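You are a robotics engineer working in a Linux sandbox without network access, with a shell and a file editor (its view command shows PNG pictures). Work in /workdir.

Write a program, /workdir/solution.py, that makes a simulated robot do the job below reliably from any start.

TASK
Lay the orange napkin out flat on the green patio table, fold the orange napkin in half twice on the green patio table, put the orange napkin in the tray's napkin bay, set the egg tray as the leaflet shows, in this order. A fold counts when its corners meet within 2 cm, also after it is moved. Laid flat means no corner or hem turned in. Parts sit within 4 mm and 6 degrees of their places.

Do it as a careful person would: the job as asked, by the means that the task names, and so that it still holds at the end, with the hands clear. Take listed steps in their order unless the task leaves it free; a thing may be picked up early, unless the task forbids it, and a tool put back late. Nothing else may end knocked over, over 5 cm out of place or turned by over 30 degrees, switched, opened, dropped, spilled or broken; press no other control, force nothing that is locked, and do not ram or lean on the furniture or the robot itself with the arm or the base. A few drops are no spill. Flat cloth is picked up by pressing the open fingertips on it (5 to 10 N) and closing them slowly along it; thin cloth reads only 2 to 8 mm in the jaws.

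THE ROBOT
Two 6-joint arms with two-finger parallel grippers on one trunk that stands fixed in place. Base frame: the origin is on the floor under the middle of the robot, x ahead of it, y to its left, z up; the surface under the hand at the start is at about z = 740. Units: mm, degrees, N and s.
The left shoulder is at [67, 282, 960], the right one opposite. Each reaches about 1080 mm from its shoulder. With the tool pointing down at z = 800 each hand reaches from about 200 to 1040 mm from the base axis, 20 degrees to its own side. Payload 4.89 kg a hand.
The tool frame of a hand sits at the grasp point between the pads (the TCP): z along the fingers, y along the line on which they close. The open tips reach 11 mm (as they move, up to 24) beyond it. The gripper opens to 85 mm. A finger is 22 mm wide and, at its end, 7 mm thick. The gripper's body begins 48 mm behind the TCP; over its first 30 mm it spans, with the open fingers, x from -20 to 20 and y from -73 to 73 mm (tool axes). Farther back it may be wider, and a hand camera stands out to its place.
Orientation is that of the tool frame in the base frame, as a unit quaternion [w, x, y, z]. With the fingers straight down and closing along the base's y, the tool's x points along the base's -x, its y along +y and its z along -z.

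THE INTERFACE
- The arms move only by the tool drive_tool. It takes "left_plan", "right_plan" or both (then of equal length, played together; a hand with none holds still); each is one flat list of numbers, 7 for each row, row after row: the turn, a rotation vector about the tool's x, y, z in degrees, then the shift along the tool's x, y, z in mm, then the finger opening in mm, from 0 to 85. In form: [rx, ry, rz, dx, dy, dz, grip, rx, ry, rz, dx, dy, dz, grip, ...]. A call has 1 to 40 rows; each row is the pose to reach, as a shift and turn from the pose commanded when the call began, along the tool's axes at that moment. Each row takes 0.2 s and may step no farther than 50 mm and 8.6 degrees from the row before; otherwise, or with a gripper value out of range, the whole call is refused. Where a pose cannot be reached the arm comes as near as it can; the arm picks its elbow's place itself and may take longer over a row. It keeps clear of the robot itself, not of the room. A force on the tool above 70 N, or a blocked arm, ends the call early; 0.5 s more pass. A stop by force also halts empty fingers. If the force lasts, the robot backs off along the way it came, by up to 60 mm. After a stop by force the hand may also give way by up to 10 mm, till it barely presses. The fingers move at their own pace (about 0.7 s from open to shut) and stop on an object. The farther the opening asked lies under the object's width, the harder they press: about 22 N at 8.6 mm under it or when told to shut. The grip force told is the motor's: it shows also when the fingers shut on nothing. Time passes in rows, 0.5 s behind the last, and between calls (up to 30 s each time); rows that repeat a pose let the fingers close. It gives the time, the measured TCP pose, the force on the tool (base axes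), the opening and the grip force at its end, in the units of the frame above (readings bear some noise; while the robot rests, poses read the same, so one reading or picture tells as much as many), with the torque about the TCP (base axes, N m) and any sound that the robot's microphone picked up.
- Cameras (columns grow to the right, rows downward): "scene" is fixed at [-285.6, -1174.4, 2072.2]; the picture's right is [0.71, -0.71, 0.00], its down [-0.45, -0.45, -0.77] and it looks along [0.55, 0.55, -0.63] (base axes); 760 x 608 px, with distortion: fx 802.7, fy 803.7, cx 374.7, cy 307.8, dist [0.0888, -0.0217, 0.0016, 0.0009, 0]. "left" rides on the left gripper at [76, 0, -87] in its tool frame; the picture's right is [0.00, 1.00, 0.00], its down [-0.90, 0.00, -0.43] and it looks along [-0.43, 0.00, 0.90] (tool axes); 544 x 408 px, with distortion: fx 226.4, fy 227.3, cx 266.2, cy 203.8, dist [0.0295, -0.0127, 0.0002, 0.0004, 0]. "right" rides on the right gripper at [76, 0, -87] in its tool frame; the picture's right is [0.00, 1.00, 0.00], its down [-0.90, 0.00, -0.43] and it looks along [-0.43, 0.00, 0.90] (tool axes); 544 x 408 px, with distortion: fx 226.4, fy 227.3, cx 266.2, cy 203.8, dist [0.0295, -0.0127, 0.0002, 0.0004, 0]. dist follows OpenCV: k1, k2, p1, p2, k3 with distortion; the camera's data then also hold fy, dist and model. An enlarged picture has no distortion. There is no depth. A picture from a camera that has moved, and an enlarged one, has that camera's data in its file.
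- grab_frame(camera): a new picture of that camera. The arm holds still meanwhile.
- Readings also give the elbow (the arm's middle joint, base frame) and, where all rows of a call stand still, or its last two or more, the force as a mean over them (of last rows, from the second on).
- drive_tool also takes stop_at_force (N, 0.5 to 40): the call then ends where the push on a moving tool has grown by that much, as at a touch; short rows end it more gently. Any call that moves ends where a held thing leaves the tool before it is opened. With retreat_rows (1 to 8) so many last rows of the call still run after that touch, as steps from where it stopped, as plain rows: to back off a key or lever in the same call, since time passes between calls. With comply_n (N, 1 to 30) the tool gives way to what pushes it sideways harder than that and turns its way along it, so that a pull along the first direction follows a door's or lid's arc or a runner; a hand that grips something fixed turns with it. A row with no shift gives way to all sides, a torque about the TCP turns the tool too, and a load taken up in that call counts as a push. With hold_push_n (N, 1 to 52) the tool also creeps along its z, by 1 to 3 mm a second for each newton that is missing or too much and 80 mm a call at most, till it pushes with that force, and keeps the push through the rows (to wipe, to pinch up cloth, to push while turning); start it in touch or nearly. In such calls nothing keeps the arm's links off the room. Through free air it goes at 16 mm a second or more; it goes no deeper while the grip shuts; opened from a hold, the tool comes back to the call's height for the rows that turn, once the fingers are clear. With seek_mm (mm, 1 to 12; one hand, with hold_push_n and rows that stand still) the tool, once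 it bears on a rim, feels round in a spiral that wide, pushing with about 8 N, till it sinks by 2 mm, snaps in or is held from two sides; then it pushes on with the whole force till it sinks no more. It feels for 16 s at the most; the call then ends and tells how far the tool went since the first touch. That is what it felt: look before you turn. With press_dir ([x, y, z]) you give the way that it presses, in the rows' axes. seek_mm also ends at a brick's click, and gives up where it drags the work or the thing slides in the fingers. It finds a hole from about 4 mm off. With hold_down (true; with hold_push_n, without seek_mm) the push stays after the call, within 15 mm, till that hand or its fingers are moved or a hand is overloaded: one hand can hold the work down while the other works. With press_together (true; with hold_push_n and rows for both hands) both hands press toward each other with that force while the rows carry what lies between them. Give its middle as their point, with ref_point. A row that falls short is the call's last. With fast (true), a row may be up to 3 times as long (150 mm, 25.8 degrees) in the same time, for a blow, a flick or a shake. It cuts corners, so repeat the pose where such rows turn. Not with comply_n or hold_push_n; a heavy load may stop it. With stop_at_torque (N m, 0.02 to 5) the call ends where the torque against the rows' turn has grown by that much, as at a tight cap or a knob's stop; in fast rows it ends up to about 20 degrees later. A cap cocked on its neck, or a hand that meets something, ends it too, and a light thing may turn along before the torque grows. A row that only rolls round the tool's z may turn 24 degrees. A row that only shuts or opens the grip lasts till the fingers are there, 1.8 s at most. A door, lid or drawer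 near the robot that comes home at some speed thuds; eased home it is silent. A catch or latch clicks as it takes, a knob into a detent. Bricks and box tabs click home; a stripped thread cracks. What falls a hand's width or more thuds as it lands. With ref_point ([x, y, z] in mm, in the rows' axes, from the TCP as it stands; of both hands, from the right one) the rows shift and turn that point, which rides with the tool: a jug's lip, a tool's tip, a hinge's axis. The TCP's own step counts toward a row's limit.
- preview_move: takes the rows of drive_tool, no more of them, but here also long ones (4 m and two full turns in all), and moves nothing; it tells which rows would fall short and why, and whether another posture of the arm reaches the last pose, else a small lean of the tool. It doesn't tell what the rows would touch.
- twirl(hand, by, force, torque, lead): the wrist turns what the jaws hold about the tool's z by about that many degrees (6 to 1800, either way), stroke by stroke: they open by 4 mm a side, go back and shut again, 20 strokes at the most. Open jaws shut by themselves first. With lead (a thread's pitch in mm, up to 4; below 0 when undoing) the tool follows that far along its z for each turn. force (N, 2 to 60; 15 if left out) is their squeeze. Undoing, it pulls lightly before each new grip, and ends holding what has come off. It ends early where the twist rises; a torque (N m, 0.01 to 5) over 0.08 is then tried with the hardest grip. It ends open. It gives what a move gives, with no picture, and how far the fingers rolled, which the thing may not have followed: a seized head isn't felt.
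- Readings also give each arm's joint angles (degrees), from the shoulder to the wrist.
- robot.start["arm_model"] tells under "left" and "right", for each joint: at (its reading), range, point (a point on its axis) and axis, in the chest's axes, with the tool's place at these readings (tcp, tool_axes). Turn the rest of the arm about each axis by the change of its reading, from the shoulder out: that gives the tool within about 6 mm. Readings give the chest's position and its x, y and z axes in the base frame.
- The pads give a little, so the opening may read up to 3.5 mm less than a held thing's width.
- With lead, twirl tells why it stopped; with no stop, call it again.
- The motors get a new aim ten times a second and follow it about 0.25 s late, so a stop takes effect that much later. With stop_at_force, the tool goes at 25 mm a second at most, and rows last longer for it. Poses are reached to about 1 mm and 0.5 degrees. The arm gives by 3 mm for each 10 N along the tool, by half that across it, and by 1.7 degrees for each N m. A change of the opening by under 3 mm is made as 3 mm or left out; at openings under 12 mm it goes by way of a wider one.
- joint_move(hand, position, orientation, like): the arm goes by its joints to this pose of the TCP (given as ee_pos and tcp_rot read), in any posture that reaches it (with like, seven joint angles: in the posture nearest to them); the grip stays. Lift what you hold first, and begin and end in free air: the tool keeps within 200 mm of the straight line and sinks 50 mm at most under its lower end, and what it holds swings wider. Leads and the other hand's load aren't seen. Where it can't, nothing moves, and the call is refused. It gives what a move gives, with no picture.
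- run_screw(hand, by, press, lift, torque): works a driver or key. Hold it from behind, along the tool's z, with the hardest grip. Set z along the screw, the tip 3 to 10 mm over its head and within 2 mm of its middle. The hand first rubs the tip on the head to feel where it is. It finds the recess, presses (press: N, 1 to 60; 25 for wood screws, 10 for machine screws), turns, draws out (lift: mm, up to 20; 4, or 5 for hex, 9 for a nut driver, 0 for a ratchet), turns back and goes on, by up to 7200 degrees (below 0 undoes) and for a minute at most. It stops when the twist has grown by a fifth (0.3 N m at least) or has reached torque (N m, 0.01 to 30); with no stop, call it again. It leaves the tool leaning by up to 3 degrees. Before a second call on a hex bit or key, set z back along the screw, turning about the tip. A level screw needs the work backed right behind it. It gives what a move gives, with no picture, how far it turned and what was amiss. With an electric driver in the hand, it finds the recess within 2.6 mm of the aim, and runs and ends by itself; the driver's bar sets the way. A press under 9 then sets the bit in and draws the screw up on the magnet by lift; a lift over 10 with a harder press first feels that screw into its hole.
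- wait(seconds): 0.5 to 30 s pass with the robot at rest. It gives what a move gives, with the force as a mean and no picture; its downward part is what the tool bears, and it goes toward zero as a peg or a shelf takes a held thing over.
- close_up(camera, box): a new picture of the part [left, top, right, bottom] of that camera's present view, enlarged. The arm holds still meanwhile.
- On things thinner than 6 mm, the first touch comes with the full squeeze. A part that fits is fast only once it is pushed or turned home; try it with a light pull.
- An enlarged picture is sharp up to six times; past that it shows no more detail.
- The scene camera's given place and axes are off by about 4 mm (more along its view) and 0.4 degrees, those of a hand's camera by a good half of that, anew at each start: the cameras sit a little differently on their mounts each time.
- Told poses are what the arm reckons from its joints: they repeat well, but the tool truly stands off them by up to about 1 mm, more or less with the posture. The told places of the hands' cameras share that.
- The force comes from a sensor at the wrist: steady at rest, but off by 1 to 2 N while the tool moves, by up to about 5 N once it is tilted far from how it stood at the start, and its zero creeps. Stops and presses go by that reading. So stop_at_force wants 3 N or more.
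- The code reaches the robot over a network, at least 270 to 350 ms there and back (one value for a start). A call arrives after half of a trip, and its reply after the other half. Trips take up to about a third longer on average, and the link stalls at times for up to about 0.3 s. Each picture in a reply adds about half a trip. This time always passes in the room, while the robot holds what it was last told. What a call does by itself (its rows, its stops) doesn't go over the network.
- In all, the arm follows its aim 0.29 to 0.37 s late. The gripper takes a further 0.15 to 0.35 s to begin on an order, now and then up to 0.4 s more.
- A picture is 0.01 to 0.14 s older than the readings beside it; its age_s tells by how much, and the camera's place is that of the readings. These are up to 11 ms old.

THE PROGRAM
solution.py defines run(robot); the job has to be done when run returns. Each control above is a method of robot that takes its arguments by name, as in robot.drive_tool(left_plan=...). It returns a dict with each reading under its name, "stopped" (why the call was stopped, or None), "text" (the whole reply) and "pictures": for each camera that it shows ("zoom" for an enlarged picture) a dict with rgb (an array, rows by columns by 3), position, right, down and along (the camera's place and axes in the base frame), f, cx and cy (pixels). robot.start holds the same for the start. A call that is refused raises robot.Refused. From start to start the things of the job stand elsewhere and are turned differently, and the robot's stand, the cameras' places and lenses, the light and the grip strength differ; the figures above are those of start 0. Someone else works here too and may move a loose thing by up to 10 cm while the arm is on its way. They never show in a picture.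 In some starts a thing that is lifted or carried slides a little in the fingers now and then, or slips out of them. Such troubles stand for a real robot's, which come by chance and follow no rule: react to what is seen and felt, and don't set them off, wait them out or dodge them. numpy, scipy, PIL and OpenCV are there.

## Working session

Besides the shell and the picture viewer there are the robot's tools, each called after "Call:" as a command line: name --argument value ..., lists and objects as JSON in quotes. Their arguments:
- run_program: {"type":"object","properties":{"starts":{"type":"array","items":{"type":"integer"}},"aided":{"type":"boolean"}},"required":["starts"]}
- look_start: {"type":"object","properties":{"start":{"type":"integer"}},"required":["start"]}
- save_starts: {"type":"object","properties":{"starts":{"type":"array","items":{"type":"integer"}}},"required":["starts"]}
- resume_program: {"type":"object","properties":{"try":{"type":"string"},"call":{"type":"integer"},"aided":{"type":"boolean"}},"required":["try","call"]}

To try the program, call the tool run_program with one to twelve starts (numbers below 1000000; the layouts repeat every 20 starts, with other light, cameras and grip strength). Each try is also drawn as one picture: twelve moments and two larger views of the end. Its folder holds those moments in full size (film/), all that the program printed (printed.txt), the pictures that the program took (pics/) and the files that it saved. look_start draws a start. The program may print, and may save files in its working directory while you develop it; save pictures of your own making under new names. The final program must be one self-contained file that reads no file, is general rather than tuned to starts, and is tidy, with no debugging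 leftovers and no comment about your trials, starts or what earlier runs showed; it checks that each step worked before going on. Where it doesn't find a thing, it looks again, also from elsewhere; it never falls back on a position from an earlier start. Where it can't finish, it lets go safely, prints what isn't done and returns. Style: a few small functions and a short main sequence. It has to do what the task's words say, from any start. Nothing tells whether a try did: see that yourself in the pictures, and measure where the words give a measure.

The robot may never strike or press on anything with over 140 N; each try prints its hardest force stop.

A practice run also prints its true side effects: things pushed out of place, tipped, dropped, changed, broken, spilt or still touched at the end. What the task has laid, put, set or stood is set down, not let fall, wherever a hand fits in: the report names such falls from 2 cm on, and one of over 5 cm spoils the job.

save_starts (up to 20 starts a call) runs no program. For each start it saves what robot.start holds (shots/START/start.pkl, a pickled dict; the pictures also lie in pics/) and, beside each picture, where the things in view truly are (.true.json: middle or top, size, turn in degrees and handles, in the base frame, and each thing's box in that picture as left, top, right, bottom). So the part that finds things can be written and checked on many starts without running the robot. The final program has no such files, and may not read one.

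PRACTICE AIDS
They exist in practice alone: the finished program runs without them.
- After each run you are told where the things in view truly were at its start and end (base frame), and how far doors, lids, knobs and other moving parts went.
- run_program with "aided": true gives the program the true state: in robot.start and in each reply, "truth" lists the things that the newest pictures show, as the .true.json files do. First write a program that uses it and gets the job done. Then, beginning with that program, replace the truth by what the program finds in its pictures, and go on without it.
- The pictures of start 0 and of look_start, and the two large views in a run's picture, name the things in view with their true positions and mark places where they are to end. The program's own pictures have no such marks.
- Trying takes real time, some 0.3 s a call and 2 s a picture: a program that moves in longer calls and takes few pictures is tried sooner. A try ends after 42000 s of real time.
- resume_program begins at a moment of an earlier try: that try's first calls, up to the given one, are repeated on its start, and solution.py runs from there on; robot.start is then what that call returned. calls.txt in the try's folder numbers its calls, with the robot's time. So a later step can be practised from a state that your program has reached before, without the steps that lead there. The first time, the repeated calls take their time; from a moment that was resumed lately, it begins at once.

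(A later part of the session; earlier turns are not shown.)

```bash
cd /workdir; ls; ls src runs
```

```text
__pycache__
e1.py
e10.py
e2.py
e3.py
e4.py
e5.py
e6.py
e7.py
e8.py
e9.py
kin.py
lib0.py
m.py
mk.sh
pics
runs
shots
solution.py
src
start0
t1.py
t2.py
t3.py
t4.py
v
vw.py
xlib.py
xlib2.py
runs:
002_start0
003_start0
004_start2
004_start3
004_start5
004_start7
005_start0
005_start13
005_start6
006_start0
006_start10
006_start11
006_start13
006_start19
006_start6
007_start0
007_start10
007_start11
007_start13
007_start19
007_start6
008_start19
009_start10
010_start19
011_start19
012_start19
013_start19
014_start19
015_start19

src:
a_base.py
c_cloth.py
d_fold.py
dev.py
```

```bash
cd /workdir; cat src/a_base.py
```

```text
"""Lay the napkin flat, fold it twice, put it in the tray's bay and set the egg tray."""
import itertools
import math

import cv2
import numpy as np
from scipy.optimize import least_squares
from scipy.spatial.transform import Rotation

LEFT, RIGHT = "left", "right"
HANDS = (LEFT, RIGHT)
SIDE = {LEFT: 1, RIGHT: -1}
OTHER = {LEFT: RIGHT, RIGHT: LEFT}
TABLE_Z = 740.0
OPEN = 85.0
UP = np.array([0.0, 0.0, 1.0])


class Unfinished(Exception):
    """A step of the job could not be done."""


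# ---------------------------------------------------------------- geometry

def unit(v):
    return np.asarray(v, float) / max(np.linalg.norm(v), 1e-9)


def heading(v):
    return math.degrees(math.atan2(v[1], v[0]))


def direction(degrees):
    return np.array([math.cos(math.radians(degrees)), math.sin(math.radians(degrees))])


def across(v):
    return np.array([-v[1], v[0]])


def at(xy, z):
    return np.array([xy[0], xy[1], z], float)


def dist(a, b):
    return float(np.linalg.norm(np.asarray(a, float)[:2] - np.asarray(b, float)[:2]))


def tool(yaw=0.0, lean=0.0, toward=0.0):
    """Fingers down, then leaning their tips toward a heading. At yaw 0 they close along y, with the camera behind."""
    tilt = Rotation.from_rotvec(at(lean * direction(toward - 90), 0), degrees=True)
    return tilt * Rotation.from_euler("z", yaw, degrees=True) * Rotation.from_quat([0, 1, 0, 0])


def leaning(yaw, lean):
    """The same, with the lean as a level vector in degrees."""
    return tool(yaw, float(np.linalg.norm(lean)), heading(lean))


def wrapped(degrees):
    return (degrees + 180) % 360 - 180


def closing_yaw(line, near):
    """The yaw nearest to `near` at which the fingers close along `line`."""
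    return (heading(line) - near) % 180 - 90 + near


def tip_length(opening):
    """How far the fingertips stand beyond the TCP."""
    return math.sqrt(57.15 ** 2 - (opening / 2 - 5.5) ** 2) - 32.5


def by_tip(tip, rotation, grip=None, opening=0.0):
    """The pose that brings the fingertips to a point."""
    return tip - tip_length(opening) * rotation.apply(UP), rotation, grip


def arm_base(hand):
    return np.array([60.0, 420.0 * SIDE[hand], 960.0])


def spare_reach(hand, position, rotation=None):
    """By how many mm the arm could stretch beyond this pose."""
    fingers = -UP if rotation is None else rotation.apply(UP)
    wrist = np.asarray(position, float) - 242 * fingers - arm_base(hand)
    radius = max(np.linalg.norm(wrist[:2]), 140.0)
    out = at(direction(heading(wrist) + SIDE[hand] * math.degrees(math.asin(130 / radius))), 0)
    forward = unit(np.cross(np.cross(out, UP), fingers))
    return 812 - math.hypot((wrist - 100 * forward) @ out, (wrist - 100 * forward)[2])


# ---------------------------------------------------------------- motion

class Arms:
    """Moves the hands through poses in the base frame and keeps the newest readings."""

    def __init__(self, robot):
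        self.robot = robot
        self.reading = robot.start
        self.grip = {h: 0.0 if self.reading[h + "_grasp_force"] > 3 else min(OPEN, self.width(h)) for h in HANDS}

    def position(self, hand):
        return np.array(self.reading[hand + "_ee_pos"], float)

    def rotation(self, hand):
        return Rotation.from_quat(np.roll(self.reading[hand + "_tcp_rot"], -1))

    def width(self, hand):
        return self.reading[hand + "_width"]

    def holds(self, hand):
        return self.grip[hand] < self.width(hand) - 0.6

    def force(self, hand):
        return np.array(self.reading[hand + "_contact_force"], float)

    def move(self, *stops, step=45.0, rest=0, **options):
        """Go through stops {hand: (position, rotation, grip)}, None keeping a value. Tells why it stopped early."""
        hands = [h for h in HANDS if any(h in stop for stop in stops)]
        now = {h: (self.position(h), self.rotation(h), self.grip[h]) for h in hands}
        rows = {h: [] for h in hands}
        for stop in stops:
            aim = {h: [old if new is None else new for new, old in zip(stop.get(h, now[h]), now[h])] for h in hands}
            turn = {h: self._turn(now[h][1], aim[h][1]) for h in hands}
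            count = math.ceil(max(max(np.linalg.norm(aim[h][0] - now[h][0]) / step, turn[h][1] / 7.5, 1) for h in hands))
            for h, k in itertools.product(hands, range(1, count + 1)):
                a = k / count
                rows[h].append((now[h][0] + a * (aim[h][0] - now[h][0]), turn[h][0](a), now[h][2] + a * (aim[h][2] - now[h][2])))
            now = aim
        return self.play({h: r + r[-1:] * rest for h, r in rows.items()}, **options)

    @staticmethod
    def _turn(start, end):
        """A blend of two orientations whose yaw never passes the wrist's end stop, and its length in degrees."""
        def split(rotation):
            lean = Rotation.align_vectors([rotation.apply(UP)], [-UP])[0]
            return np.array([*lean.as_rotvec(degrees=True)[:2], heading(-(lean.inv() * rotation).apply([1, 0, 0]))])
        a, b = split(start), split(end)

        def blend(t):
            x, y, yaw = a + t * (b - a)
            return Rotation.from_rotvec([x, y, 0], degrees=True) * tool(yaw)
        steps = [(blend(t / 8).inv() * blend((t + 1) / 8)).magnitude() for t in range(8)]
        return blend, math.degrees(8 * max(steps))

    def play(self, rows, **options):
        """Drive the rows {hand: [(position, rotation, grip), ...]} as they are."""
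        for first in range(0, len(next(iter(rows.values()))), 40):
            plans = {}
            for hand, poses in rows.items():
                origin, back = self.position(hand), self.rotation(hand).inv()
                if first and np.linalg.norm(poses[first - 1][0] - origin) > 4:
                    return "fell short"
                plans[hand + "_plan"] = [float(v) for p, r, g in poses[first:first + 40]
                                         for v in (*(back * r).as_rotvec(degrees=True), *back.apply(p - origin), np.clip(g, 0, OPEN))]
            self.reading = self.robot.drive_tool(**plans, **options)
            for hand in rows:
                self.grip[hand] = plans[hand + "_plan"][-1]
            if self.reading["stopped"]:
                return self.reading["stopped"]
        return None

    def go(self, hand, position=None, rotation=None, grip=None, **options):
        return self.move({hand: (position, rotation, grip)}, **options)

    def picture(self, hand, points=None):
        """A picture from a hand's camera, enlarged round the points if any are given."""
        if points is None:
            return self.robot.grab_frame(camera=hand)["pictures"][hand]
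        view = self.camera(hand)
        size = np.array(view["rgb"].shape[1::-1])
        pixels = project(view, points)
        low, high = np.clip(pixels.min(0), 0, size - 20), np.clip(pixels.max(0), 20, size)
        return self.robot.close_up(camera=hand, box=[int(v) for v in (*low, *np.maximum(high, low + 20))])["pictures"]["zoom"]

    def camera(self, hand, position=None, rotation=None):
        """The data of a hand's camera with the tool at this pose, or where it is now."""
        start = self.robot.start
        if not hasattr(self, "mount"):
            self.mount = {h: mount_of(start, h) for h in HANDS}
        position = self.position(hand) if position is None else position
        rotation = self.rotation(hand) if rotation is None else rotation
        view = {key: rotation.apply(self.mount[hand][key]) for key in ("position", "right", "down", "along")}
        return {**self.mount[hand], **view, "position": position + view["position"]}


# ---------------------------------------------------------------- pictures

def mount_of(reading, hand):
    """A hand camera's data in the frame of its tool."""
    view = reading["pictures"][hand]
    back = Rotation.from_quat(np.roll(reading[hand + "_tcp_rot"], -1)).inv()
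    axes = {key: back.apply(np.array(view[key])) for key in ("right", "down", "along")}
    return {**view, **axes, "position": back.apply(view["position"] - np.array(reading[hand + "_ee_pos"]))}


def project(view, points):
    """The pixels at which points of the base frame show."""
    offset = np.asarray(points, float) - view["position"]
    depth = np.maximum(offset @ view["along"], 1.0)
    x, y = np.clip(offset @ view["right"] / depth, -1.7, 1.7), np.clip(offset @ view["down"] / depth, -1.7, 1.7)
    if view.get("dist") is not None:
        k1, k2, p1, p2, k3 = view["dist"]
        r = x * x + y * y
        gain = 1 + r * (k1 + r * (k2 + r * k3))
        x, y = x * gain + 2 * p1 * x * y + p2 * (r + 2 * x * x), y * gain + p1 * (r + 2 * y * y) + 2 * p2 * x * y
    return np.stack([view["f"] * x + view["cx"], view.get("fy", view["f"]) * y + view["cy"]], -1)


class Map:
    """A picture laid onto a level plane: rows run along x, columns along y."""

    def __init__(self, view, low, high, z=TABLE_Z, cell=1.0):
        self.low, self.cell = np.array(low[:2], float), cell
        self.xy = np.stack(np.meshgrid(*(np.arange(low[i], high[i], cell) for i in (0, 1)), indexing="ij"), -1)
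        pixels = project(view, np.dstack([self.xy, np.full(self.xy.shape[:2], z)])).astype(np.float32)
        self.rgb = cv2.remap(view["rgb"], pixels, None, cv2.INTER_LINEAR).astype(np.float32)
        self.seen = ((pixels > 1) & (pixels < np.array(view["rgb"].shape[1::-1]) - 2)).all(-1)

    def outline(self, mask):
        contours = cv2.findContours(mask.astype(np.uint8), cv2.RETR_EXTERNAL, cv2.CHAIN_APPROX_NONE)[0]
        return self.low + self.cell * max(contours, key=cv2.contourArea)[:, 0, ::-1]


def ratio(rgb, a, b):
    """The logarithm of one colour channel over another."""
    return np.log((rgb[..., a] + 4.0) / (rgb[..., b] + 4.0))


def morph(mask, operation, size):
    disc = cv2.getStructuringElement(cv2.MORPH_ELLIPSE, (size, size))
    return cv2.morphologyEx(mask.astype(np.uint8), operation, disc) > 0


def best_blob(mask, weight):
    """The connected piece of the mask that gathers the most weight, or None."""
    count, labels = cv2.connectedComponents(mask.astype(np.uint8))
    sums = np.bincount(labels.ravel(), (weight * mask).ravel(), count)
    return labels == sums.argmax() if sums.max() > 0 else None


def look_pose(arms, hand, target, height, yaw=0.0):
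    """A pose in reach from which the camera has the target in the part of its view that the fingers leave free."""
    arms.camera(hand)
    mount = arms.mount[hand]
    free = unit(mount["along"] - 0.3 * mount["down"])
    upright = tool(yaw, math.degrees(math.atan2(free[0], free[2])), yaw)
    for pull in range(0, 400, 20):
        eye = at(target[:2] + pull * unit(arm_base(hand)[:2] - target[:2]), target[2] + height)
        rotation = Rotation.align_vectors([unit(target - eye)], [upright.apply(free)])[0] * upright
        position = eye - rotation.apply(mount["position"])
        if spare_reach(hand, position, rotation) > 20:
            break
    return position, rotation, OPEN


def park_pose(hand):
    return np.array([430.0, 480.0 * SIDE[hand], 1060.0]), tool(), OPEN


def box_points(low, high, z=TABLE_Z):
    return np.array([[x, y, z] for x in (low[0], high[0]) for y in (low[1], high[1])])
```

```bash
cd /workdir; cat src/c_cloth.py; cat src/d_fold.py
```

```text
# ---------------------------------------------------------------- the napkin

NAPKIN = 315.0
PINCHES = {1: (26, 0.0, 7), 2: (29, 1.3, 12), 4: (33, 2.8, 14)}  # layers: bite, drop of the outer fingertip, push
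CORNER_INSET = 15.0


def napkin_outline(view, site):
    """The outline of the napkin on the table's plane, anticlockwise, or None."""
    plan = Map(view, (site.front - 60, site.lane - 330), (site.front + 520, site.lane + 330))
    red = ratio(cv2.GaussianBlur(plan.rgb, (0, 0), 0.8), 0, 1)
    orange = (red > 0.55) & (plan.rgb[..., 0] > 70) & plan.seen
    mask = (red > 0.12) & plan.seen & morph(morph(orange, cv2.MORPH_OPEN, 5), cv2.MORPH_DILATE, 31)
    blob = best_blob(morph(mask & ~site.on_tray(plan.xy, 8), cv2.MORPH_OPEN, 3), orange)
    if blob is None or blob.sum() < 6000:
        return None
    outline = plan.outline(blob)
    return outline if cv2.contourArea(outline.astype(np.float32), True) > 0 else outline[::-1]


def see_napkin(arms, site, hand=None):
    """The napkin's outline, seen from above: by the given hand while the other holds it, else by either."""
    low, high = np.array([site.front - 25, site.lane - 260]), np.array([site.front + 450, site.lane + 220])
    first = hand or (LEFT if site.lane > -20 else RIGHT)
    for looker, height in ((first, 520), (hand or OTHER[first], 480)):
        middle = at((low + high) / 2 + ([-40, 70 * SIDE[hand]] if hand else 0), TABLE_Z)
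        arms.move({looker: look_pose(arms, looker, middle, height), **({} if hand else {OTHER[looker]: park_pose(OTHER[looker])})})
        outline = napkin_outline(arms.picture(looker, box_points(low, high)), site)
        if outline is not None:
            return outline
    raise Unfinished("the napkin is not to be seen")


def polygon(outline):
    """The outline's corners, without those at which it hardly bends."""
    points = cv2.approxPolyDP(outline.astype(np.float32), 4.0, True)[:, 0].astype(float)
    while len(points) > 4:
        bends = np.abs(turning(points))
        if bends.min() > 20:
            break
        points = np.delete(points, bends.argmin(), 0)
    return points


def turning(points):
    edges = np.roll(points, -1, 0) - points
    angles = np.degrees(np.arctan2(edges[:, 1], edges[:, 0]))
    return (angles - np.roll(angles, 1) + 180) % 360 - 180


def rectangle(outline):
    """The corners of the smallest rectangle round the outline, anticlockwise."""
    box = cv2.boxPoints(cv2.minAreaRect(outline.astype(np.float32))).astype(float)
    return box if turning(box)[0] > 0 else box[::-1]


def lies_flat(outline):
    points = polygon(outline)
    if len(points) != 4:
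        return False
    sides = np.linalg.norm(np.roll(points, -1, 0) - points, axis=1)
    area = cv2.contourArea(outline.astype(np.float32))
    return sides.min() > NAPKIN - 12 and area > 0.96 * NAPKIN ** 2 and np.abs(turning(points) - 90).max() < 5


class Corner:
    """A corner of the outline: its point, and the directions and lengths of the edges that leave it."""

    def __init__(self, points, i):
        self.point = points[i]
        self.ends = [points[i - 1], points[(i + 1) % len(points)]]
        self.edges = [unit(end - self.point) for end in self.ends]
        self.lengths = [dist(end, self.point) for end in self.ends]
        self.angle = 180 - turning(points)[i]
        self.out = unit(self.normal(0) + self.normal(1))
        self.square = math.exp(-((self.angle - 90) / 18) ** 2) * min(1, min(self.lengths) / 60)

    def normal(self, k):
        """The outward normal of edge k."""
        return across(self.edges[k]) * (-1 if k else 1)

    def on_edge(self, k, distance):
        return self.point + distance * self.edges[k], self.normal(k)


def corners_of(outline):
    points = polygon(outline)
    return [corner for corner in (Corner(points, i) for i in range(len(points))) if corner.angle < 165]


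def pinch(arms, grips, layers=1):
    """For {hand: (point on the edge, outward normal, yaw)}: pin the cloth with one fingertip and draw the other up to it.
    The tool leans just so far that the outer finger skims the table and catches the lowest layer."""
    bite, drop, push = PINCHES[layers]

    def pose(hand, width, height):
        point, normal, yaw = grips[hand]
        slope = drop / (max(width, 8) + 7)
        tip = at(point - (bite - width / 2) * normal, TABLE_Z + height + slope * (width / 2 + 7))
        return by_tip(tip, leaning(yaw, -math.degrees(slope) * normal), width, width)
    opening = bite + 10
    arms.move({h: pose(h, opening, 120) for h in grips}, {h: pose(h, opening, 9 + 2 * layers) for h in grips})
    for hand in grips:
        arms.go(hand, *pose(hand, opening, -6), step=4, stop_at_force=3.5)
    floor = {h: arms.position(h)[2] - pose(h, opening, 0)[0][2] for h in grips}
    arms.play({h: [pose(h, w, floor[h]) for w in (*np.linspace(opening, 0, 9)[1:], 0)] for h in grips}, hold_push_n=push)
    return all(map(arms.holds, grips))


def let_go(arms, site, hands):
    """Lower what hangs from the hands to the napkin's part of the table, open them and lift them."""
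    def low(hand):
        x, y, z = arms.position(hand)
        return np.array([max(x, site.front + 125), np.clip(y, site.lane - 190, site.lane + 140), min(z, TABLE_Z + 55)])
    held = [h for h in hands if arms.holds(h)]
    if held:
        arms.move({h: (at(low(h), arms.position(h)[2]), None, None) for h in held}, {h: (low(h), None, None) for h in held}, step=30)
    arms.move({h: (None, None, 40) for h in hands}, {h: (arms.position(h) + 110 * UP, None, None) for h in hands}, step=30)


def take_corner(arms, outline, hint):
    """Pinch the tip of the napkin that looks most like one of its own corners. Gives the hand, or None."""
    options = []
    for corner, hand in itertools.product(corners_of(outline), HANDS):
        yaw = wrapped(heading(corner.out) - 90 * SIDE[hand])
        if abs(yaw) < 135 and spare_reach(hand, at(corner.point, 880)) > 5:
            near = 0 if hint is None else math.exp(-dist(corner.point, hint) / 30)
            score = corner.square + near + (180 - corner.angle) / 300 + dist(corner.point, outline.mean(0)) / 300 - abs(yaw) / 1000
            options.append((score, hand, (corner.point, corner.out, yaw)))
    _, hand, grip = max(options, key=lambda option: option[0])
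    arms.go(OTHER[hand], *park_pose(OTHER[hand]))
    return hand if pinch(arms, {hand: grip}) else None


def lay_tail(arms, site, hand):
    """Hang the napkin from one hand and lay it down sideways, so that its farthest corner trails."""
    side, x = SIDE[hand], site.front + 125
    leaning = tool(0, 35, -90 * side)

    def pose(out, z):
        return {hand: (np.array([x, site.lane - 40 + side * out, z]), leaning, None)}
    arms.move({hand: (arms.position(hand) + 60 * UP, None, None)}, pose(40, 1100), pose(-40, 1205), step=35, rest=2)
    arms.move(pose(-140, 1185), pose(-50, 1125), pose(260, 850), step=25)
    return arms.holds(hand)


def lay_across(arms, site, rotations, span, depth):
    """Hang the napkin between both hands, draw it taut and drag it over the table's front edge onto the top."""
    def poses(x, z, width):
        middle = site.lane - max(width - 290, 0) / 2
        return {h: (np.array([x, middle + SIDE[h] * width / 2, z]), rotations[h], None) for h in HANDS}
    front, end = site.front, site.front + 35 + depth
    arms.move({h: (arms.position(h) + 60 * UP, None, None) for h in HANDS}, poses(front + 110, 1090, span - 25), step=35)
    if not all(map(arms.holds, HANDS)):
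        return False
    taut = arms.move(poses(front + 110, 1090, span + 12), step=4, stop_at_force=3)
    span = dist(arms.position(LEFT), arms.position(RIGHT)) - (6 if taut else 12)
    arms.move(poses(front - 50, 1085, span), poses(front - 50, 960, span), poses(front + 20, 840, span),
              poses(end - 60, 800, span), poses(end, TABLE_Z + 32, span), step=28)
    return all(map(arms.holds, HANDS))


def slide_off(arms, hands, toward):
    """Open the hands that hold an edge low over the table and draw them on, so that the edge falls flat."""
    def stop(ahead, up):
        return {h: (arms.position(h) + at(ahead * toward, up), None, 30) for h in hands}
    arms.move(stop(0, 0), stop(30, 6), stop(40, 100), step=30)


def spread_from_corner(arms, site, holder):
    """With one corner in a hand, find its neighbour and lay the napkin out by the two. Gives a corner that it saw."""
    helper, side = OTHER[holder], SIDE[holder]
    if not lay_tail(arms, site, holder):
        return None
    tail = max(corners_of(see_napkin(arms, site, helper)), key=lambda c: -side * c.point[1])
    far = int(tail.edges[1][0] > tail.edges[0][0])
    log('tail', rnd(tail.point), round(tail.angle), rnd(tail.lengths), far, round(dist(tail.point, arms.position(holder))))
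    if dist(tail.point, arms.position(holder)) < 335 or abs(tail.angle - 90) > 30:
        return tail.point
    point, normal = tail.on_edge(far, min(75, tail.lengths[far] - 5))
    yaw = closing_yaw(normal, 0)
    if not pinch(arms, {helper: (point, normal, yaw)}):
        return tail.point
    if not lay_across(arms, site, {holder: tool(0, 30, -90 * side), helper: tool(yaw, 20, 90 * side)}, 350, 245):
        return None
    slide_off(arms, [helper], direction(0))
    corner = min(corners_of(see_napkin(arms, site, helper)), key=lambda c: c.point[0])
    edge = int(side * corner.edges[1][1] > side * corner.edges[0][1])
    log('neighbour', rnd(corner.point), round(corner.angle), rnd(corner.lengths), edge, round(dist(corner.point, arms.position(holder))))
    point, normal = corner.on_edge(edge, CORNER_INSET)
    if not pinch(arms, {helper: (point, normal, closing_yaw(normal, 45 * side))}):
        return corner.point
    if lay_across(arms, site, {holder: tool(90 * side, 30, -90 * side), helper: tool(90 * side)}, 268, 275):
        slide_off(arms, HANDS, direction(0))
    return None


def spread_by_hem(arms, site, outline):
    """If the napkin's near hem shows whole, lay it out by the two corners of that hem."""
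    near = sorted(corners_of(outline), key=lambda c: c.point[0])[:2]
    if abs(dist(near[0].point, near[1].point) - NAPKIN) > 14 or min(c.square for c in near) < 0.6:
        return False
    left, right = sorted(near, key=lambda c: -c.point[1])
    along = unit(left.point - right.point)
    grips = {h: (c.point - SIDE[h] * CORNER_INSET * along, across(along), closing_yaw(across(along), -90 * SIDE[h]))
             for h, c in ((LEFT, left), (RIGHT, right))}
    if pinch(arms, grips) and lay_across(arms, site, {h: tool(-90 * SIDE[h]) for h in HANDS}, 270, 275):
        slide_off(arms, HANDS, direction(0))
    return True


def flatten(arms, site):
    hint = None
    for _ in range(ROUNDS):
        if any(arms.grip[h] < 5 for h in HANDS):
            let_go(arms, site, [h for h in HANDS if arms.grip[h] < 5])
        outline = see_napkin(arms, site)
        if lies_flat(outline):
            return outline
        if not spread_by_hem(arms, site, outline):
            holder = take_corner(arms, outline, hint)
            hint = spread_from_corner(arms, site, holder) if holder else None
    raise Unfinished("the napkin does not lie flat")


# ---------------------------------------------------------------- folding

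FLAP = 16.0


class Sheet:
    """A four-sided outline: its axes, its sizes along them and its corners, keyed by their signs along the axes."""

    def __init__(self, outline):
        box = rectangle(outline)
        ahead = direction((heading(box[1] - box[0]) + 45) % 90 - 45)
        self.axes = np.array([ahead, across(ahead)])
        local = outline @ self.axes.T
        low, high = local.min(0), local.max(0)
        self.size, self.middle = high - low, (low + high) / 2 @ self.axes
        self.fill = cv2.contourArea(outline.astype(np.float32)) / self.size.prod()
        self.corners, self.gap = {}, 0.0
        for signs in itertools.product((-1, 1), repeat=2):
            gaps = np.linalg.norm(local - np.where(np.array(signs) > 0, high, low), axis=1)
            self.corners[signs] = ((local[gaps < gaps.min() + 35] * signs).max(0) * signs) @ self.axes
            self.gap = max(self.gap, gaps.min())

    def spot(self, signs, axis, inset=CORNER_INSET):
        """A point near a corner, on the edge that faces along an axis, and that edge's outward normal."""
        return self.corners[signs] - inset * signs[1 - axis] * self.axes[1 - axis], signs[axis] * self.axes[axis]


def turn_over(arms, grips, targets, splay, height):
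    """Carry a pinched edge in an arc to its targets, the fingers leaning with the cloth, and leave it there."""
    def pose(hand, degrees):
        point, normal, yaw = grips[hand]
        start, end = point - 24 * normal, targets[hand] + FLAP * normal
        cos, sin = direction(degrees)
        tip = at((start + end) / 2 + cos * (start - end) / 2, TABLE_Z + height + 0.22 * dist(start, end) * (1 - abs(cos) + sin))
        return by_tip(tip, leaning(yaw, splay[hand] + 36 * np.clip((degrees - 45) / 105, 0, 1) * normal))
    arms.move(*({h: pose(h, degrees) for h in grips} for degrees in range(15, 181, 15)), step=20, rest=1)
    held = all(map(arms.holds, grips))
    if held:
        slip_off(arms, grips)
    return held


def slip_off(arms, hands, opening=14):
    """Open the fingers a little and draw them off the cloth along their length."""
    arms.move({h: (None, None, opening) for h in hands})
    back = {h: arms.position(h) - 30 * arms.rotation(h).apply(UP) - 5 * UP for h in hands}
    arms.move({h: (back[h], None, None) for h in hands}, {h: (back[h] + 40 * UP, None, None) for h in hands},
              {h: (back[h] + 90 * UP, None, None) for h in hands}, step=20)


def first_fold(arms, sheet):
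    """Bring the far hem onto the near one."""
    grips = {h: (*sheet.spot((1, SIDE[h]), 0), closing_yaw(sheet.axes[0], -90 * SIDE[h])) for h in HANDS}
    targets = {h: sheet.spot((-1, SIDE[h]), 0)[0] for h in HANDS}
    return pinch(arms, grips) and turn_over(arms, grips, targets, {h: np.zeros(2) for h in HANDS}, 10)


def second_fold(arms, sheet, side=1):
    """Bring the left end onto the right one. The hand at the near corner leans back to make room for the other."""
    near = RIGHT if sheet.middle[1] > 85 else LEFT
    far, yaw = OTHER[near], closing_yaw(sheet.axes[1], 0)
    grips = {h: (*sheet.spot((row, side), 1, 17), yaw) for h, row in ((near, -1), (far, 1))}
    targets = {h: sheet.spot((row, -side), 1, 17)[0] for h, row in ((near, -1), (far, 1))}
    splay = {near: 28 * sheet.axes[0], far: np.zeros(2)}
    arms.go(far, *park_pose(far))
    if not pinch(arms, {near: grips[near]}, 2):
        return False
    tip = at(grips[near][0] - 27 * grips[near][1], TABLE_Z + 10)
    arms.move({near: by_tip(tip, tool(yaw))}, {near: by_tip(tip, leaning(yaw, splay[near]))})
    return pinch(arms, {far: grips[far]}, 2) and turn_over(arms, grips, targets, splay, 14)


def carry_to_bay(arms, sheet, tray, side=-1):
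    """Hang the folded napkin from its open corner, so that its corners stay together, and lay it into the bay."""
    signs = (-1, side)
    point, normal = sheet.spot(signs, 0, 17)
    if not pinch(arms, {LEFT: (point, normal, closing_yaw(normal, -90))}, 4):
        return False
    out = unit(np.array(signs) @ tray.axes)
    end = tray.bay + (np.array(signs) * (sheet.size / 2 - [FLAP, 17])) @ tray.axes
    yaw = closing_yaw(tray.axes[0], -90)

    def pose(xy, height, lean):
        return {LEFT: by_tip(at(xy, TABLE_Z + height), leaning(yaw, -lean * out))}
    start = arms.position(LEFT)[:2]
    arms.move(pose(start - 20 * out, 60, 0), pose(start - 110 * out, 245, 0), pose(end - 205 * out, 245, 10), step=25, rest=2)
    if not arms.holds(LEFT):
        return False
    DEBUG(arms)
    arms.move(pose(end - 205 * out, 205, 10), pose(end - 120 * out, 140, 20), pose(end - 25 * out, 45, 30), pose(end, 22, 30), step=18, rest=1)
    slip_off(arms, [LEFT], 20)
    return True
```

```bash
cd /workdir; cat src/dev.py; cat xlib2.py; cat e8.py; cat e10.py; cat mk.sh; cat vw.py; cat m.py
```

```text
# ================= DEV
import time as _t, pickle as _pk
_LOG = open('log.txt', 'a')
def log(*a): print(*a, file=_LOG, flush=True)
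def truth(rep, name): return [t for t in rep.get('truth', []) if t['name'] == name]
def rnd(v, n=0): return np.round(np.array(v, float), n).tolist() if n else np.round(np.array(v, float)).astype(int).tolist()
class Spy:
    def __init__(s, r):
        s.r = r; s.start = dict(r.start); s.Refused = r.Refused; s.n = 0; s.t0 = _t.time(); s.last_truth = r.start
        if 'left_ee_pos' not in s.start: s.start.update({k: v for k, v in s.wait(seconds=0.5).items() if k != 'pictures'})
        if not all(c in (s.start.get('pictures') or {}) for c in ('left', 'right', 'scene')):
            pics = {}; tr = []
            for c in ('left', 'right', 'scene'):
                rep = s.grab_frame(camera=c); pics[c] = rep['pictures'][c]; tr += rep.get('truth') or []
            s.start['pictures'] = pics; s.start['truth'] = tr
    def __getattr__(s, name):
        def call(**kw):
            rep = getattr(s.r, name)(**kw); s.n += 1
            import sys
            f = sys._getframe(1); names = []
            while f and len(names) < 2:
                if f.f_code.co_name not in ('play', 'move', 'go', 'picture', 'wrap', '<lambda>'): names.append(f.f_code.co_name)
                f = f.f_back
            if 'time' in rep:
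                hs = [h for h in HANDS if h + '_plan' in kw] or HANDS
                log(f"#{s.n} {names[0]} t={rep['time']} r={_t.time()-s.t0:.0f}", *[f"{h[0].upper()}{rnd(rep[h+'_ee_pos'],1)} F{rnd(rep[h+'_contact_force'],1)} w{rep[h+'_width']} M{rep[h+'_moment'][:2]}" for h in hs], ('STOP ' + rep['stopped'][:100].replace('the force on the tool changed by as much as was asked','touch').split('; the comm')[0].split('; the c')[0]) if rep['stopped'] else '',
                    *[l[:200] for l in rep['text'].split('\n') if not any(l.startswith(k) for k in ('time', 'left_', 'right_', 'chest', 'left joints', 'right joints', 'stopped'))])
            else:
                nap = truth(rep, 'orange napkin'); s.last_truth = rep
                log(f"#{s.n} {names[0]} {name}", *([rnd(nap[0]['own_corners']), nap[0]['lies_open'], nap[0]['top_z']] if nap else []))
                for k, p in rep['pictures'].items():
                    d = {a: b for a, b in p.items() if a != 'rgb'}; d['truth'] = rep.get('truth'); d['who'] = names; d['cam'] = kw.get('camera')
                    d['png'] = cv2.imencode('.png', np.ascontiguousarray(p['rgb'][..., ::-1]))[1].tobytes()
                    _pk.dump(d, open(f'v{s.n:03d}.pkl', 'wb'))
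            return rep
        return call
def true_T(rep):
    for name, key, off in (('green patio table', 'top', (0, 0)), ('egg tray', 'centre', (-142, 338)), ("tray's napkin bay", 'top', (-81, 338))):
        if truth(rep, name): return np.array([*(np.array(truth(rep, name)[0][key][:2]) - off), 740.0])
ROUNDS=4
class Site:
    def __init__(s,T): s.T=T; s.front=T[0]-355; s.lane=T[1]+10
    def on_tray(s,xy,m): return (np.abs(xy-(s.T[:2]+[-142,338]))<np.array([173+m,112+m])).all(-1)
_no=napkin_outline
def napkin_outline(v,s):
    o=_no(v,s)
    if o is not None: log('area',round(cv2.contourArea(o.astype(np.float32))/NAPKIN**2,3),[(*rnd(c.point),round(c.angle)) for c in corners_of(o) if c.angle<130], 'rect', rnd(rectangle(o)))
    return o
def side_look(arms,hand,pt):
    arms.move({hand:(at(pt+[-130,110*SIDE[hand]],860),tool(-40*SIDE[hand],25,-40*SIDE[hand]),OPEN),OTHER[hand]:park_pose(OTHER[hand])})
    arms.picture(hand)
def tipshot(arms,hand):
    r=arms.rotation(hand); p=arms.position(hand)
    arms.picture(hand,np.array([p+r.apply([0,y,z]) for y in (-45,45) for z in (-25,70)]))
def lift(arms,hands): arms.move({h:(arms.position(h)+90*UP,None,None) for h in hands})
ROUNDS=4
NAPKIN=315.0
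class Site:
    def __init__(s,T): s.T=T; s.front=T[0]-355; s.lane=T[1]+10
    def on_tray(s,xy,m): return (np.abs(xy-(s.T[:2]+[-142,338]))<np.array([173+m,112+m])).all(-1)
_no=napkin_outline
def napkin_outline(v,s):
    o=_no(v,s)
    if o is not None: log('area',round(cv2.contourArea(o.astype(np.float32))/NAPKIN**2,3),[(*rnd(c.point),round(c.angle)) for c in corners_of(o) if c.angle<130], 'rect', rnd(rectangle(o)))
    return o
def rub(arms, grips, first, last, bite, push=7):
    def over(hand, width, z):
        point, normal, yaw = grips[hand]
        return at(point - (bite - width / 2) * normal, z), tool(yaw), width
    floor = TABLE_Z + tip_length(first)
    arms.move({h: over(h, first, floor + 100) for h in grips}, {h: over(h, first, floor + 9) for h in grips})
    for hand in grips:
        arms.go(hand, *over(hand, first, floor - 6), step=4, stop_at_force=3.5)
    widths = [*np.linspace(first, last, 9)[1:], last]
    arms.play({h: [over(h, w, arms.position(h)[2]) for w in widths] for h in grips}, hold_push_n=push)
def lift(arms,hands): arms.move({h:(arms.position(h)+90*UP,None,None) for h in hands})
def by_tip(tip, rotation, grip=None): return tip - tip_length(0)*rotation.apply(UP), rotation, grip
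def fold(arms, grips, length, lean, b=20, low=9):
    if not pinch(arms, grips): log('pinch failed'); return
    stops=[]
    r=length/2-b
    start={h:arms.position(h)[:2] for h in grips}
    for a in np.linspace(0,180,13)[1:]:
        s={}
        for h,(p,n,yaw) in grips.items():
            mid=p-length/2*n
            xy=mid+r*math.cos(math.radians(a))*n
            tri=r*(1-abs(math.cos(math.radians(a)))); ell=r*math.sin(math.radians(a))
            z=TABLE_Z+low+0.45*tri+0.45*ell
            s[h]=by_tip(at(xy,z),tool(yaw,lean*min(1,max(0,(a-45)/105)),heading(n)))
        stops.append(s)
    arms.move(*stops,step=18,rest=1)
    release(arms,{h:(g[1],g[2]) for h,g in grips.items()})
def release(arms,hs,w=12):
    arms.move({h:(None,None,w) for h in hs})
    arms.move({h:(arms.position(h)+at(-22*hs[h][0],14),None,None) for h in hs},{h:(arms.position(h)+at(-35*hs[h][0],100),tool(hs[h][1]),None) for h in hs},step=15)
def side_look(arms,hand,pt):
    arms.move({hand:(at(pt+[-130,110*SIDE[hand]],860),tool(-40*SIDE[hand],25,-40*SIDE[hand]),OPEN),OTHER[hand]:park_pose(OTHER[hand])})
    arms.picture(hand)
def far_grips(o,inset):
    box=rectangle(o); far=sorted(box,key=lambda p:-p[0])[:2]; l,r=sorted(far,key=lambda p:-p[1]); along=unit(l-r); n=-across(along)
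    L=float(np.ptp(box@n))
    return {h:(c-SIDE[h]*inset*along,n,closing_yaw(n,-90*SIDE[h])) for h,c in ((LEFT,l),(RIGHT,r))},L


def tipshot(arms,hand):
    r=arms.rotation(hand); p=arms.position(hand)
    arms.picture(hand,np.array([p+r.apply([0,y,z]) for y in (-45,45) for z in (-25,70)]))
def pinch2(arms,hand,point,n,yaw,opening=36,bite=26,t=0,push=7,lean0=None,steps=8):
    def pose(w,dz):
        th=math.degrees(math.asin(t/(max(w,8)+7))) if lean0 is None else lean0
        rot=tool(yaw,th,heading(-n)); s,c=math.sin(math.radians(th)),math.cos(math.radians(th))
        low=(w/2+7)*s
        return at(point-bite*n+w/2*c*n,TABLE_Z+dz+low)-tip_length(w)*rot.apply(UP),rot,w
    arms.move({hand:pose(opening,90)},{hand:pose(opening,9)})
    arms.go(hand,*pose(opening,-6),step=4,stop_at_force=3.5)
    dz=arms.position(hand)[2]-pose(opening,0)[0][2]
    rows=[pose(w,dz) for w in [*np.linspace(opening,0,steps+1)[1:],0]]
    arms.play({hand:rows},hold_push_n=push)
    log('PINCH2',dict(opening=opening,bite=bite,t=t,push=push,lean0=lean0),'dz',round(dz,1),'w',arms.width(hand))
def test(arms,hand,point,n,yaw,**k):
    pinch2(arms,hand,point,n,yaw,**k); tipshot(arms,hand)
    p=arms.position(hand); arms.go(hand,p+at(-10*n,45),step=15); tipshot(arms,hand)
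    arms.go(hand,p+UP,step=15); arms.go(hand,grip=k.get('opening',36)); arms.go(hand,p+40*UP,step=15); tipshot(arms,hand); arms.go(hand,p+100*UP)
def wipe(arms,spots,low=3.0):
    def P(d,z): return {h:by_tip(at(p+d*n,TABLE_Z+z),tool(yaw),0) for h,(p,n,yaw) in spots.items()}
    arms.move(P(-24,60),P(-24,10),step=30); arms.move(P(-22,7),P(-4,5),P(4,low),P(6,0.5),step=5,rest=2); lift(arms,list(spots))
def run(robot):
    robot=Spy(robot); arms=Arms(robot); arms.camera(LEFT)
    T=true_T(robot.start); site=Site(T); f=site.front
    held={h:arms.position(h)[:2] for h in HANDS}
    arms.move({h:(arms.position(h)-4*UP,None,None) for h in HANDS},{h:(None,None,16) for h in HANDS}); lift(arms,HANDS)
    wipe(arms,{h:(held[h]+[4,9*SIDE[h]],direction(0),-90*SIDE[h]) for h in HANDS})
    o=see_napkin(arms,site)
    g,L=far_grips(o,17); log('L',L)
    fold(arms,g,317,40,low=10)
    o=see_napkin(arms,site)
    x=rectangle(o)[:,0].min()+3
    n=direction(180)
    test(arms,LEFT,np.array([x,150]),n,-90,t=2.8)
    test(arms,LEFT,np.array([x,-115]),n,-90,bite=47,opening=36,push=8)
    test(arms,LEFT,np.array([x,20]),n,-90,bite=36,opening=46,t=2.8,push=8,steps=10)
    test(arms,LEFT,np.array([x+16,85+18]),direction(90),0,bite=36,opening=36,push=8)
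    see_napkin(arms,site)
ROUNDS=4
class Site:
    def __init__(s,T): s.T=T; s.front=T[0]-355; s.lane=T[1]+10
    def on_tray(s,xy,m): return (np.abs(xy-(s.T[:2]+[-142,338]))<np.array([173+m,112+m])).all(-1)
_no=napkin_outline
def napkin_outline(v,s):
    o=_no(v,s)
    if o is not None: log('area',round(cv2.contourArea(o.astype(np.float32))/NAPKIN**2,3),[(*rnd(c.point),round(c.angle)) for c in corners_of(o) if c.angle<130], 'rect', rnd(rectangle(o)))
    return o
def side_look(arms,hand,pt):
    arms.move({hand:(at(pt+[-130,110*SIDE[hand]],860),tool(-40*SIDE[hand],25,-40*SIDE[hand]),OPEN),OTHER[hand]:park_pose(OTHER[hand])})
    arms.picture(hand)
def tipshot(arms,hand):
    r=arms.rotation(hand); p=arms.position(hand)
    arms.picture(hand,np.array([p+r.apply([0,y,z]) for y in (-45,45) for z in (-25,70)]))
def lift(arms,hands): arms.move({h:(arms.position(h)+90*UP,None,None) for h in hands})

class Tray: pass
def DEBUG(arms): arms.robot.grab_frame(camera='scene')
_p=pinch
def pinch(arms,grips,layers=1):
    r=_p(arms,grips,layers)
    for h in grips: tipshot(arms,h)
    return r
_so=slip_off
def slip_off(arms,*a):
    DEBUG(arms); _so(arms,*a)
def run(robot):
    robot=Spy(robot); arms=Arms(robot); arms.camera(LEFT)
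    T=true_T(robot.start); site=Site(T); f=site.front
    tray=Tray(); tray.axes=np.eye(2); tray.bay=T[:2]+[-81,338]
    c=np.array([470,-184.]); arms.move({RIGHT:(at(c,880),tool(90),70)},{RIGHT:(at(c,770),None,None)},step=30); arms.go(RIGHT,grip=36)
    arms.move({RIGHT:(at(c,880),None,None)},{RIGHT:(np.array([470,-500,880.]),None,None)},{RIGHT:(np.array([470,-500,771.]),None,None)},step=30); arms.go(RIGHT,grip=70); lift(arms,[RIGHT])
    sh=Sheet(see_napkin(arms,site)); log(rnd(sh.size),sh.fill,sh.gap,{k:rnd(v) for k,v in sh.corners.items()})
    log('fold2',second_fold(arms,sh,-1))
    arms.go(LEFT,*park_pose(LEFT)); arms.go(RIGHT,*park_pose(RIGHT))
    sh=Sheet(see_napkin(arms,site)); log(rnd(sh.size),sh.fill,sh.gap,{k:rnd(v) for k,v in sh.corners.items()})
    side_look(arms,LEFT,sh.middle+[0,30])
    log('carry',carry_to_bay(arms,sh,tray,1))
    arms.move({LEFT:look_pose(arms,LEFT,at(tray.bay,746),330)}); arms.picture(LEFT,box_points(tray.bay-130,tray.bay+130)); DEBUG(arms)
#!/bin/bash
# mk.sh [experiment.py]: build solution.py; with an experiment the dev hooks are appended
cd /workdir; if [ -z "$1" ]; then cat src/[a-z]_*.py > solution.py; else cat src/[a-z]_*.py src/dev.py $1 > solution.py; fi; python -m py_compile solution.py; date
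import pickle,glob,sys
exec(open('/workdir/src/a_base.py').read())
def loadv(f):
    d=pickle.load(open(f,'rb')); d['rgb']=cv2.imdecode(np.frombuffer(d['png'],np.uint8),1)[...,::-1].copy()
    for k in ('position','right','down','along'): d[k]=np.array(d[k],float)
    return d
import json
def trueT(start):
    return np.array([x for x in json.load(open(f'/workdir/shots/{start%20}/pics/000_scene.true.json'))['things'] if 'table' in x['name']][0]['top'])
def save(name,tiles,cols):
    h=max(t.shape[0] for t in tiles); w=max(t.shape[1] for t in tiles); W=np.zeros((h*((len(tiles)+cols-1)//cols),w*cols,3),np.uint8)
    for i,t in enumerate(tiles):
        t=np.clip(t,0,255).astype(np.uint8); t=t if t.ndim==3 else np.dstack([t]*3); W[i//cols*h:i//cols*h+t.shape[0],i%cols*w:i%cols*w+t.shape[1]]=t
    cv2.imwrite(name,W[...,::-1])
#!/usr/bin/env python
"""montage: m.py out cols width files... (suffix @r rotates 180)"""
import sys
from PIL import Image, ImageDraw
out,cols,w=sys.argv[1],int(sys.argv[2]),int(sys.argv[3]); fs=sys.argv[4:]
ims=[]
for f in fs:
    r=f.endswith('@r'); f=f.replace('@r','')
    im=Image.open(f).convert('RGB')
    if r: im=im.rotate(180)
    im=im.resize((w,int(im.size[1]*w/im.size[0])),Image.LANCZOS); ImageDraw.Draw(im).text((3,3),'/'.join(f.split('/')[-3:]).replace('/pics','').replace('.png',''),fill='yellow',font_size=14,stroke_width=1,stroke_fill='black'); ims.append(im)
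h=max(i.size[1] for i in ims)
W=Image.new('RGB',(w*min(cols,len(ims)),h*((len(ims)+cols-1)//cols)))
for i,im in enumerate(ims): W.paste(im,((i%cols)*w,(i//cols)*h))
W.save(out)
```

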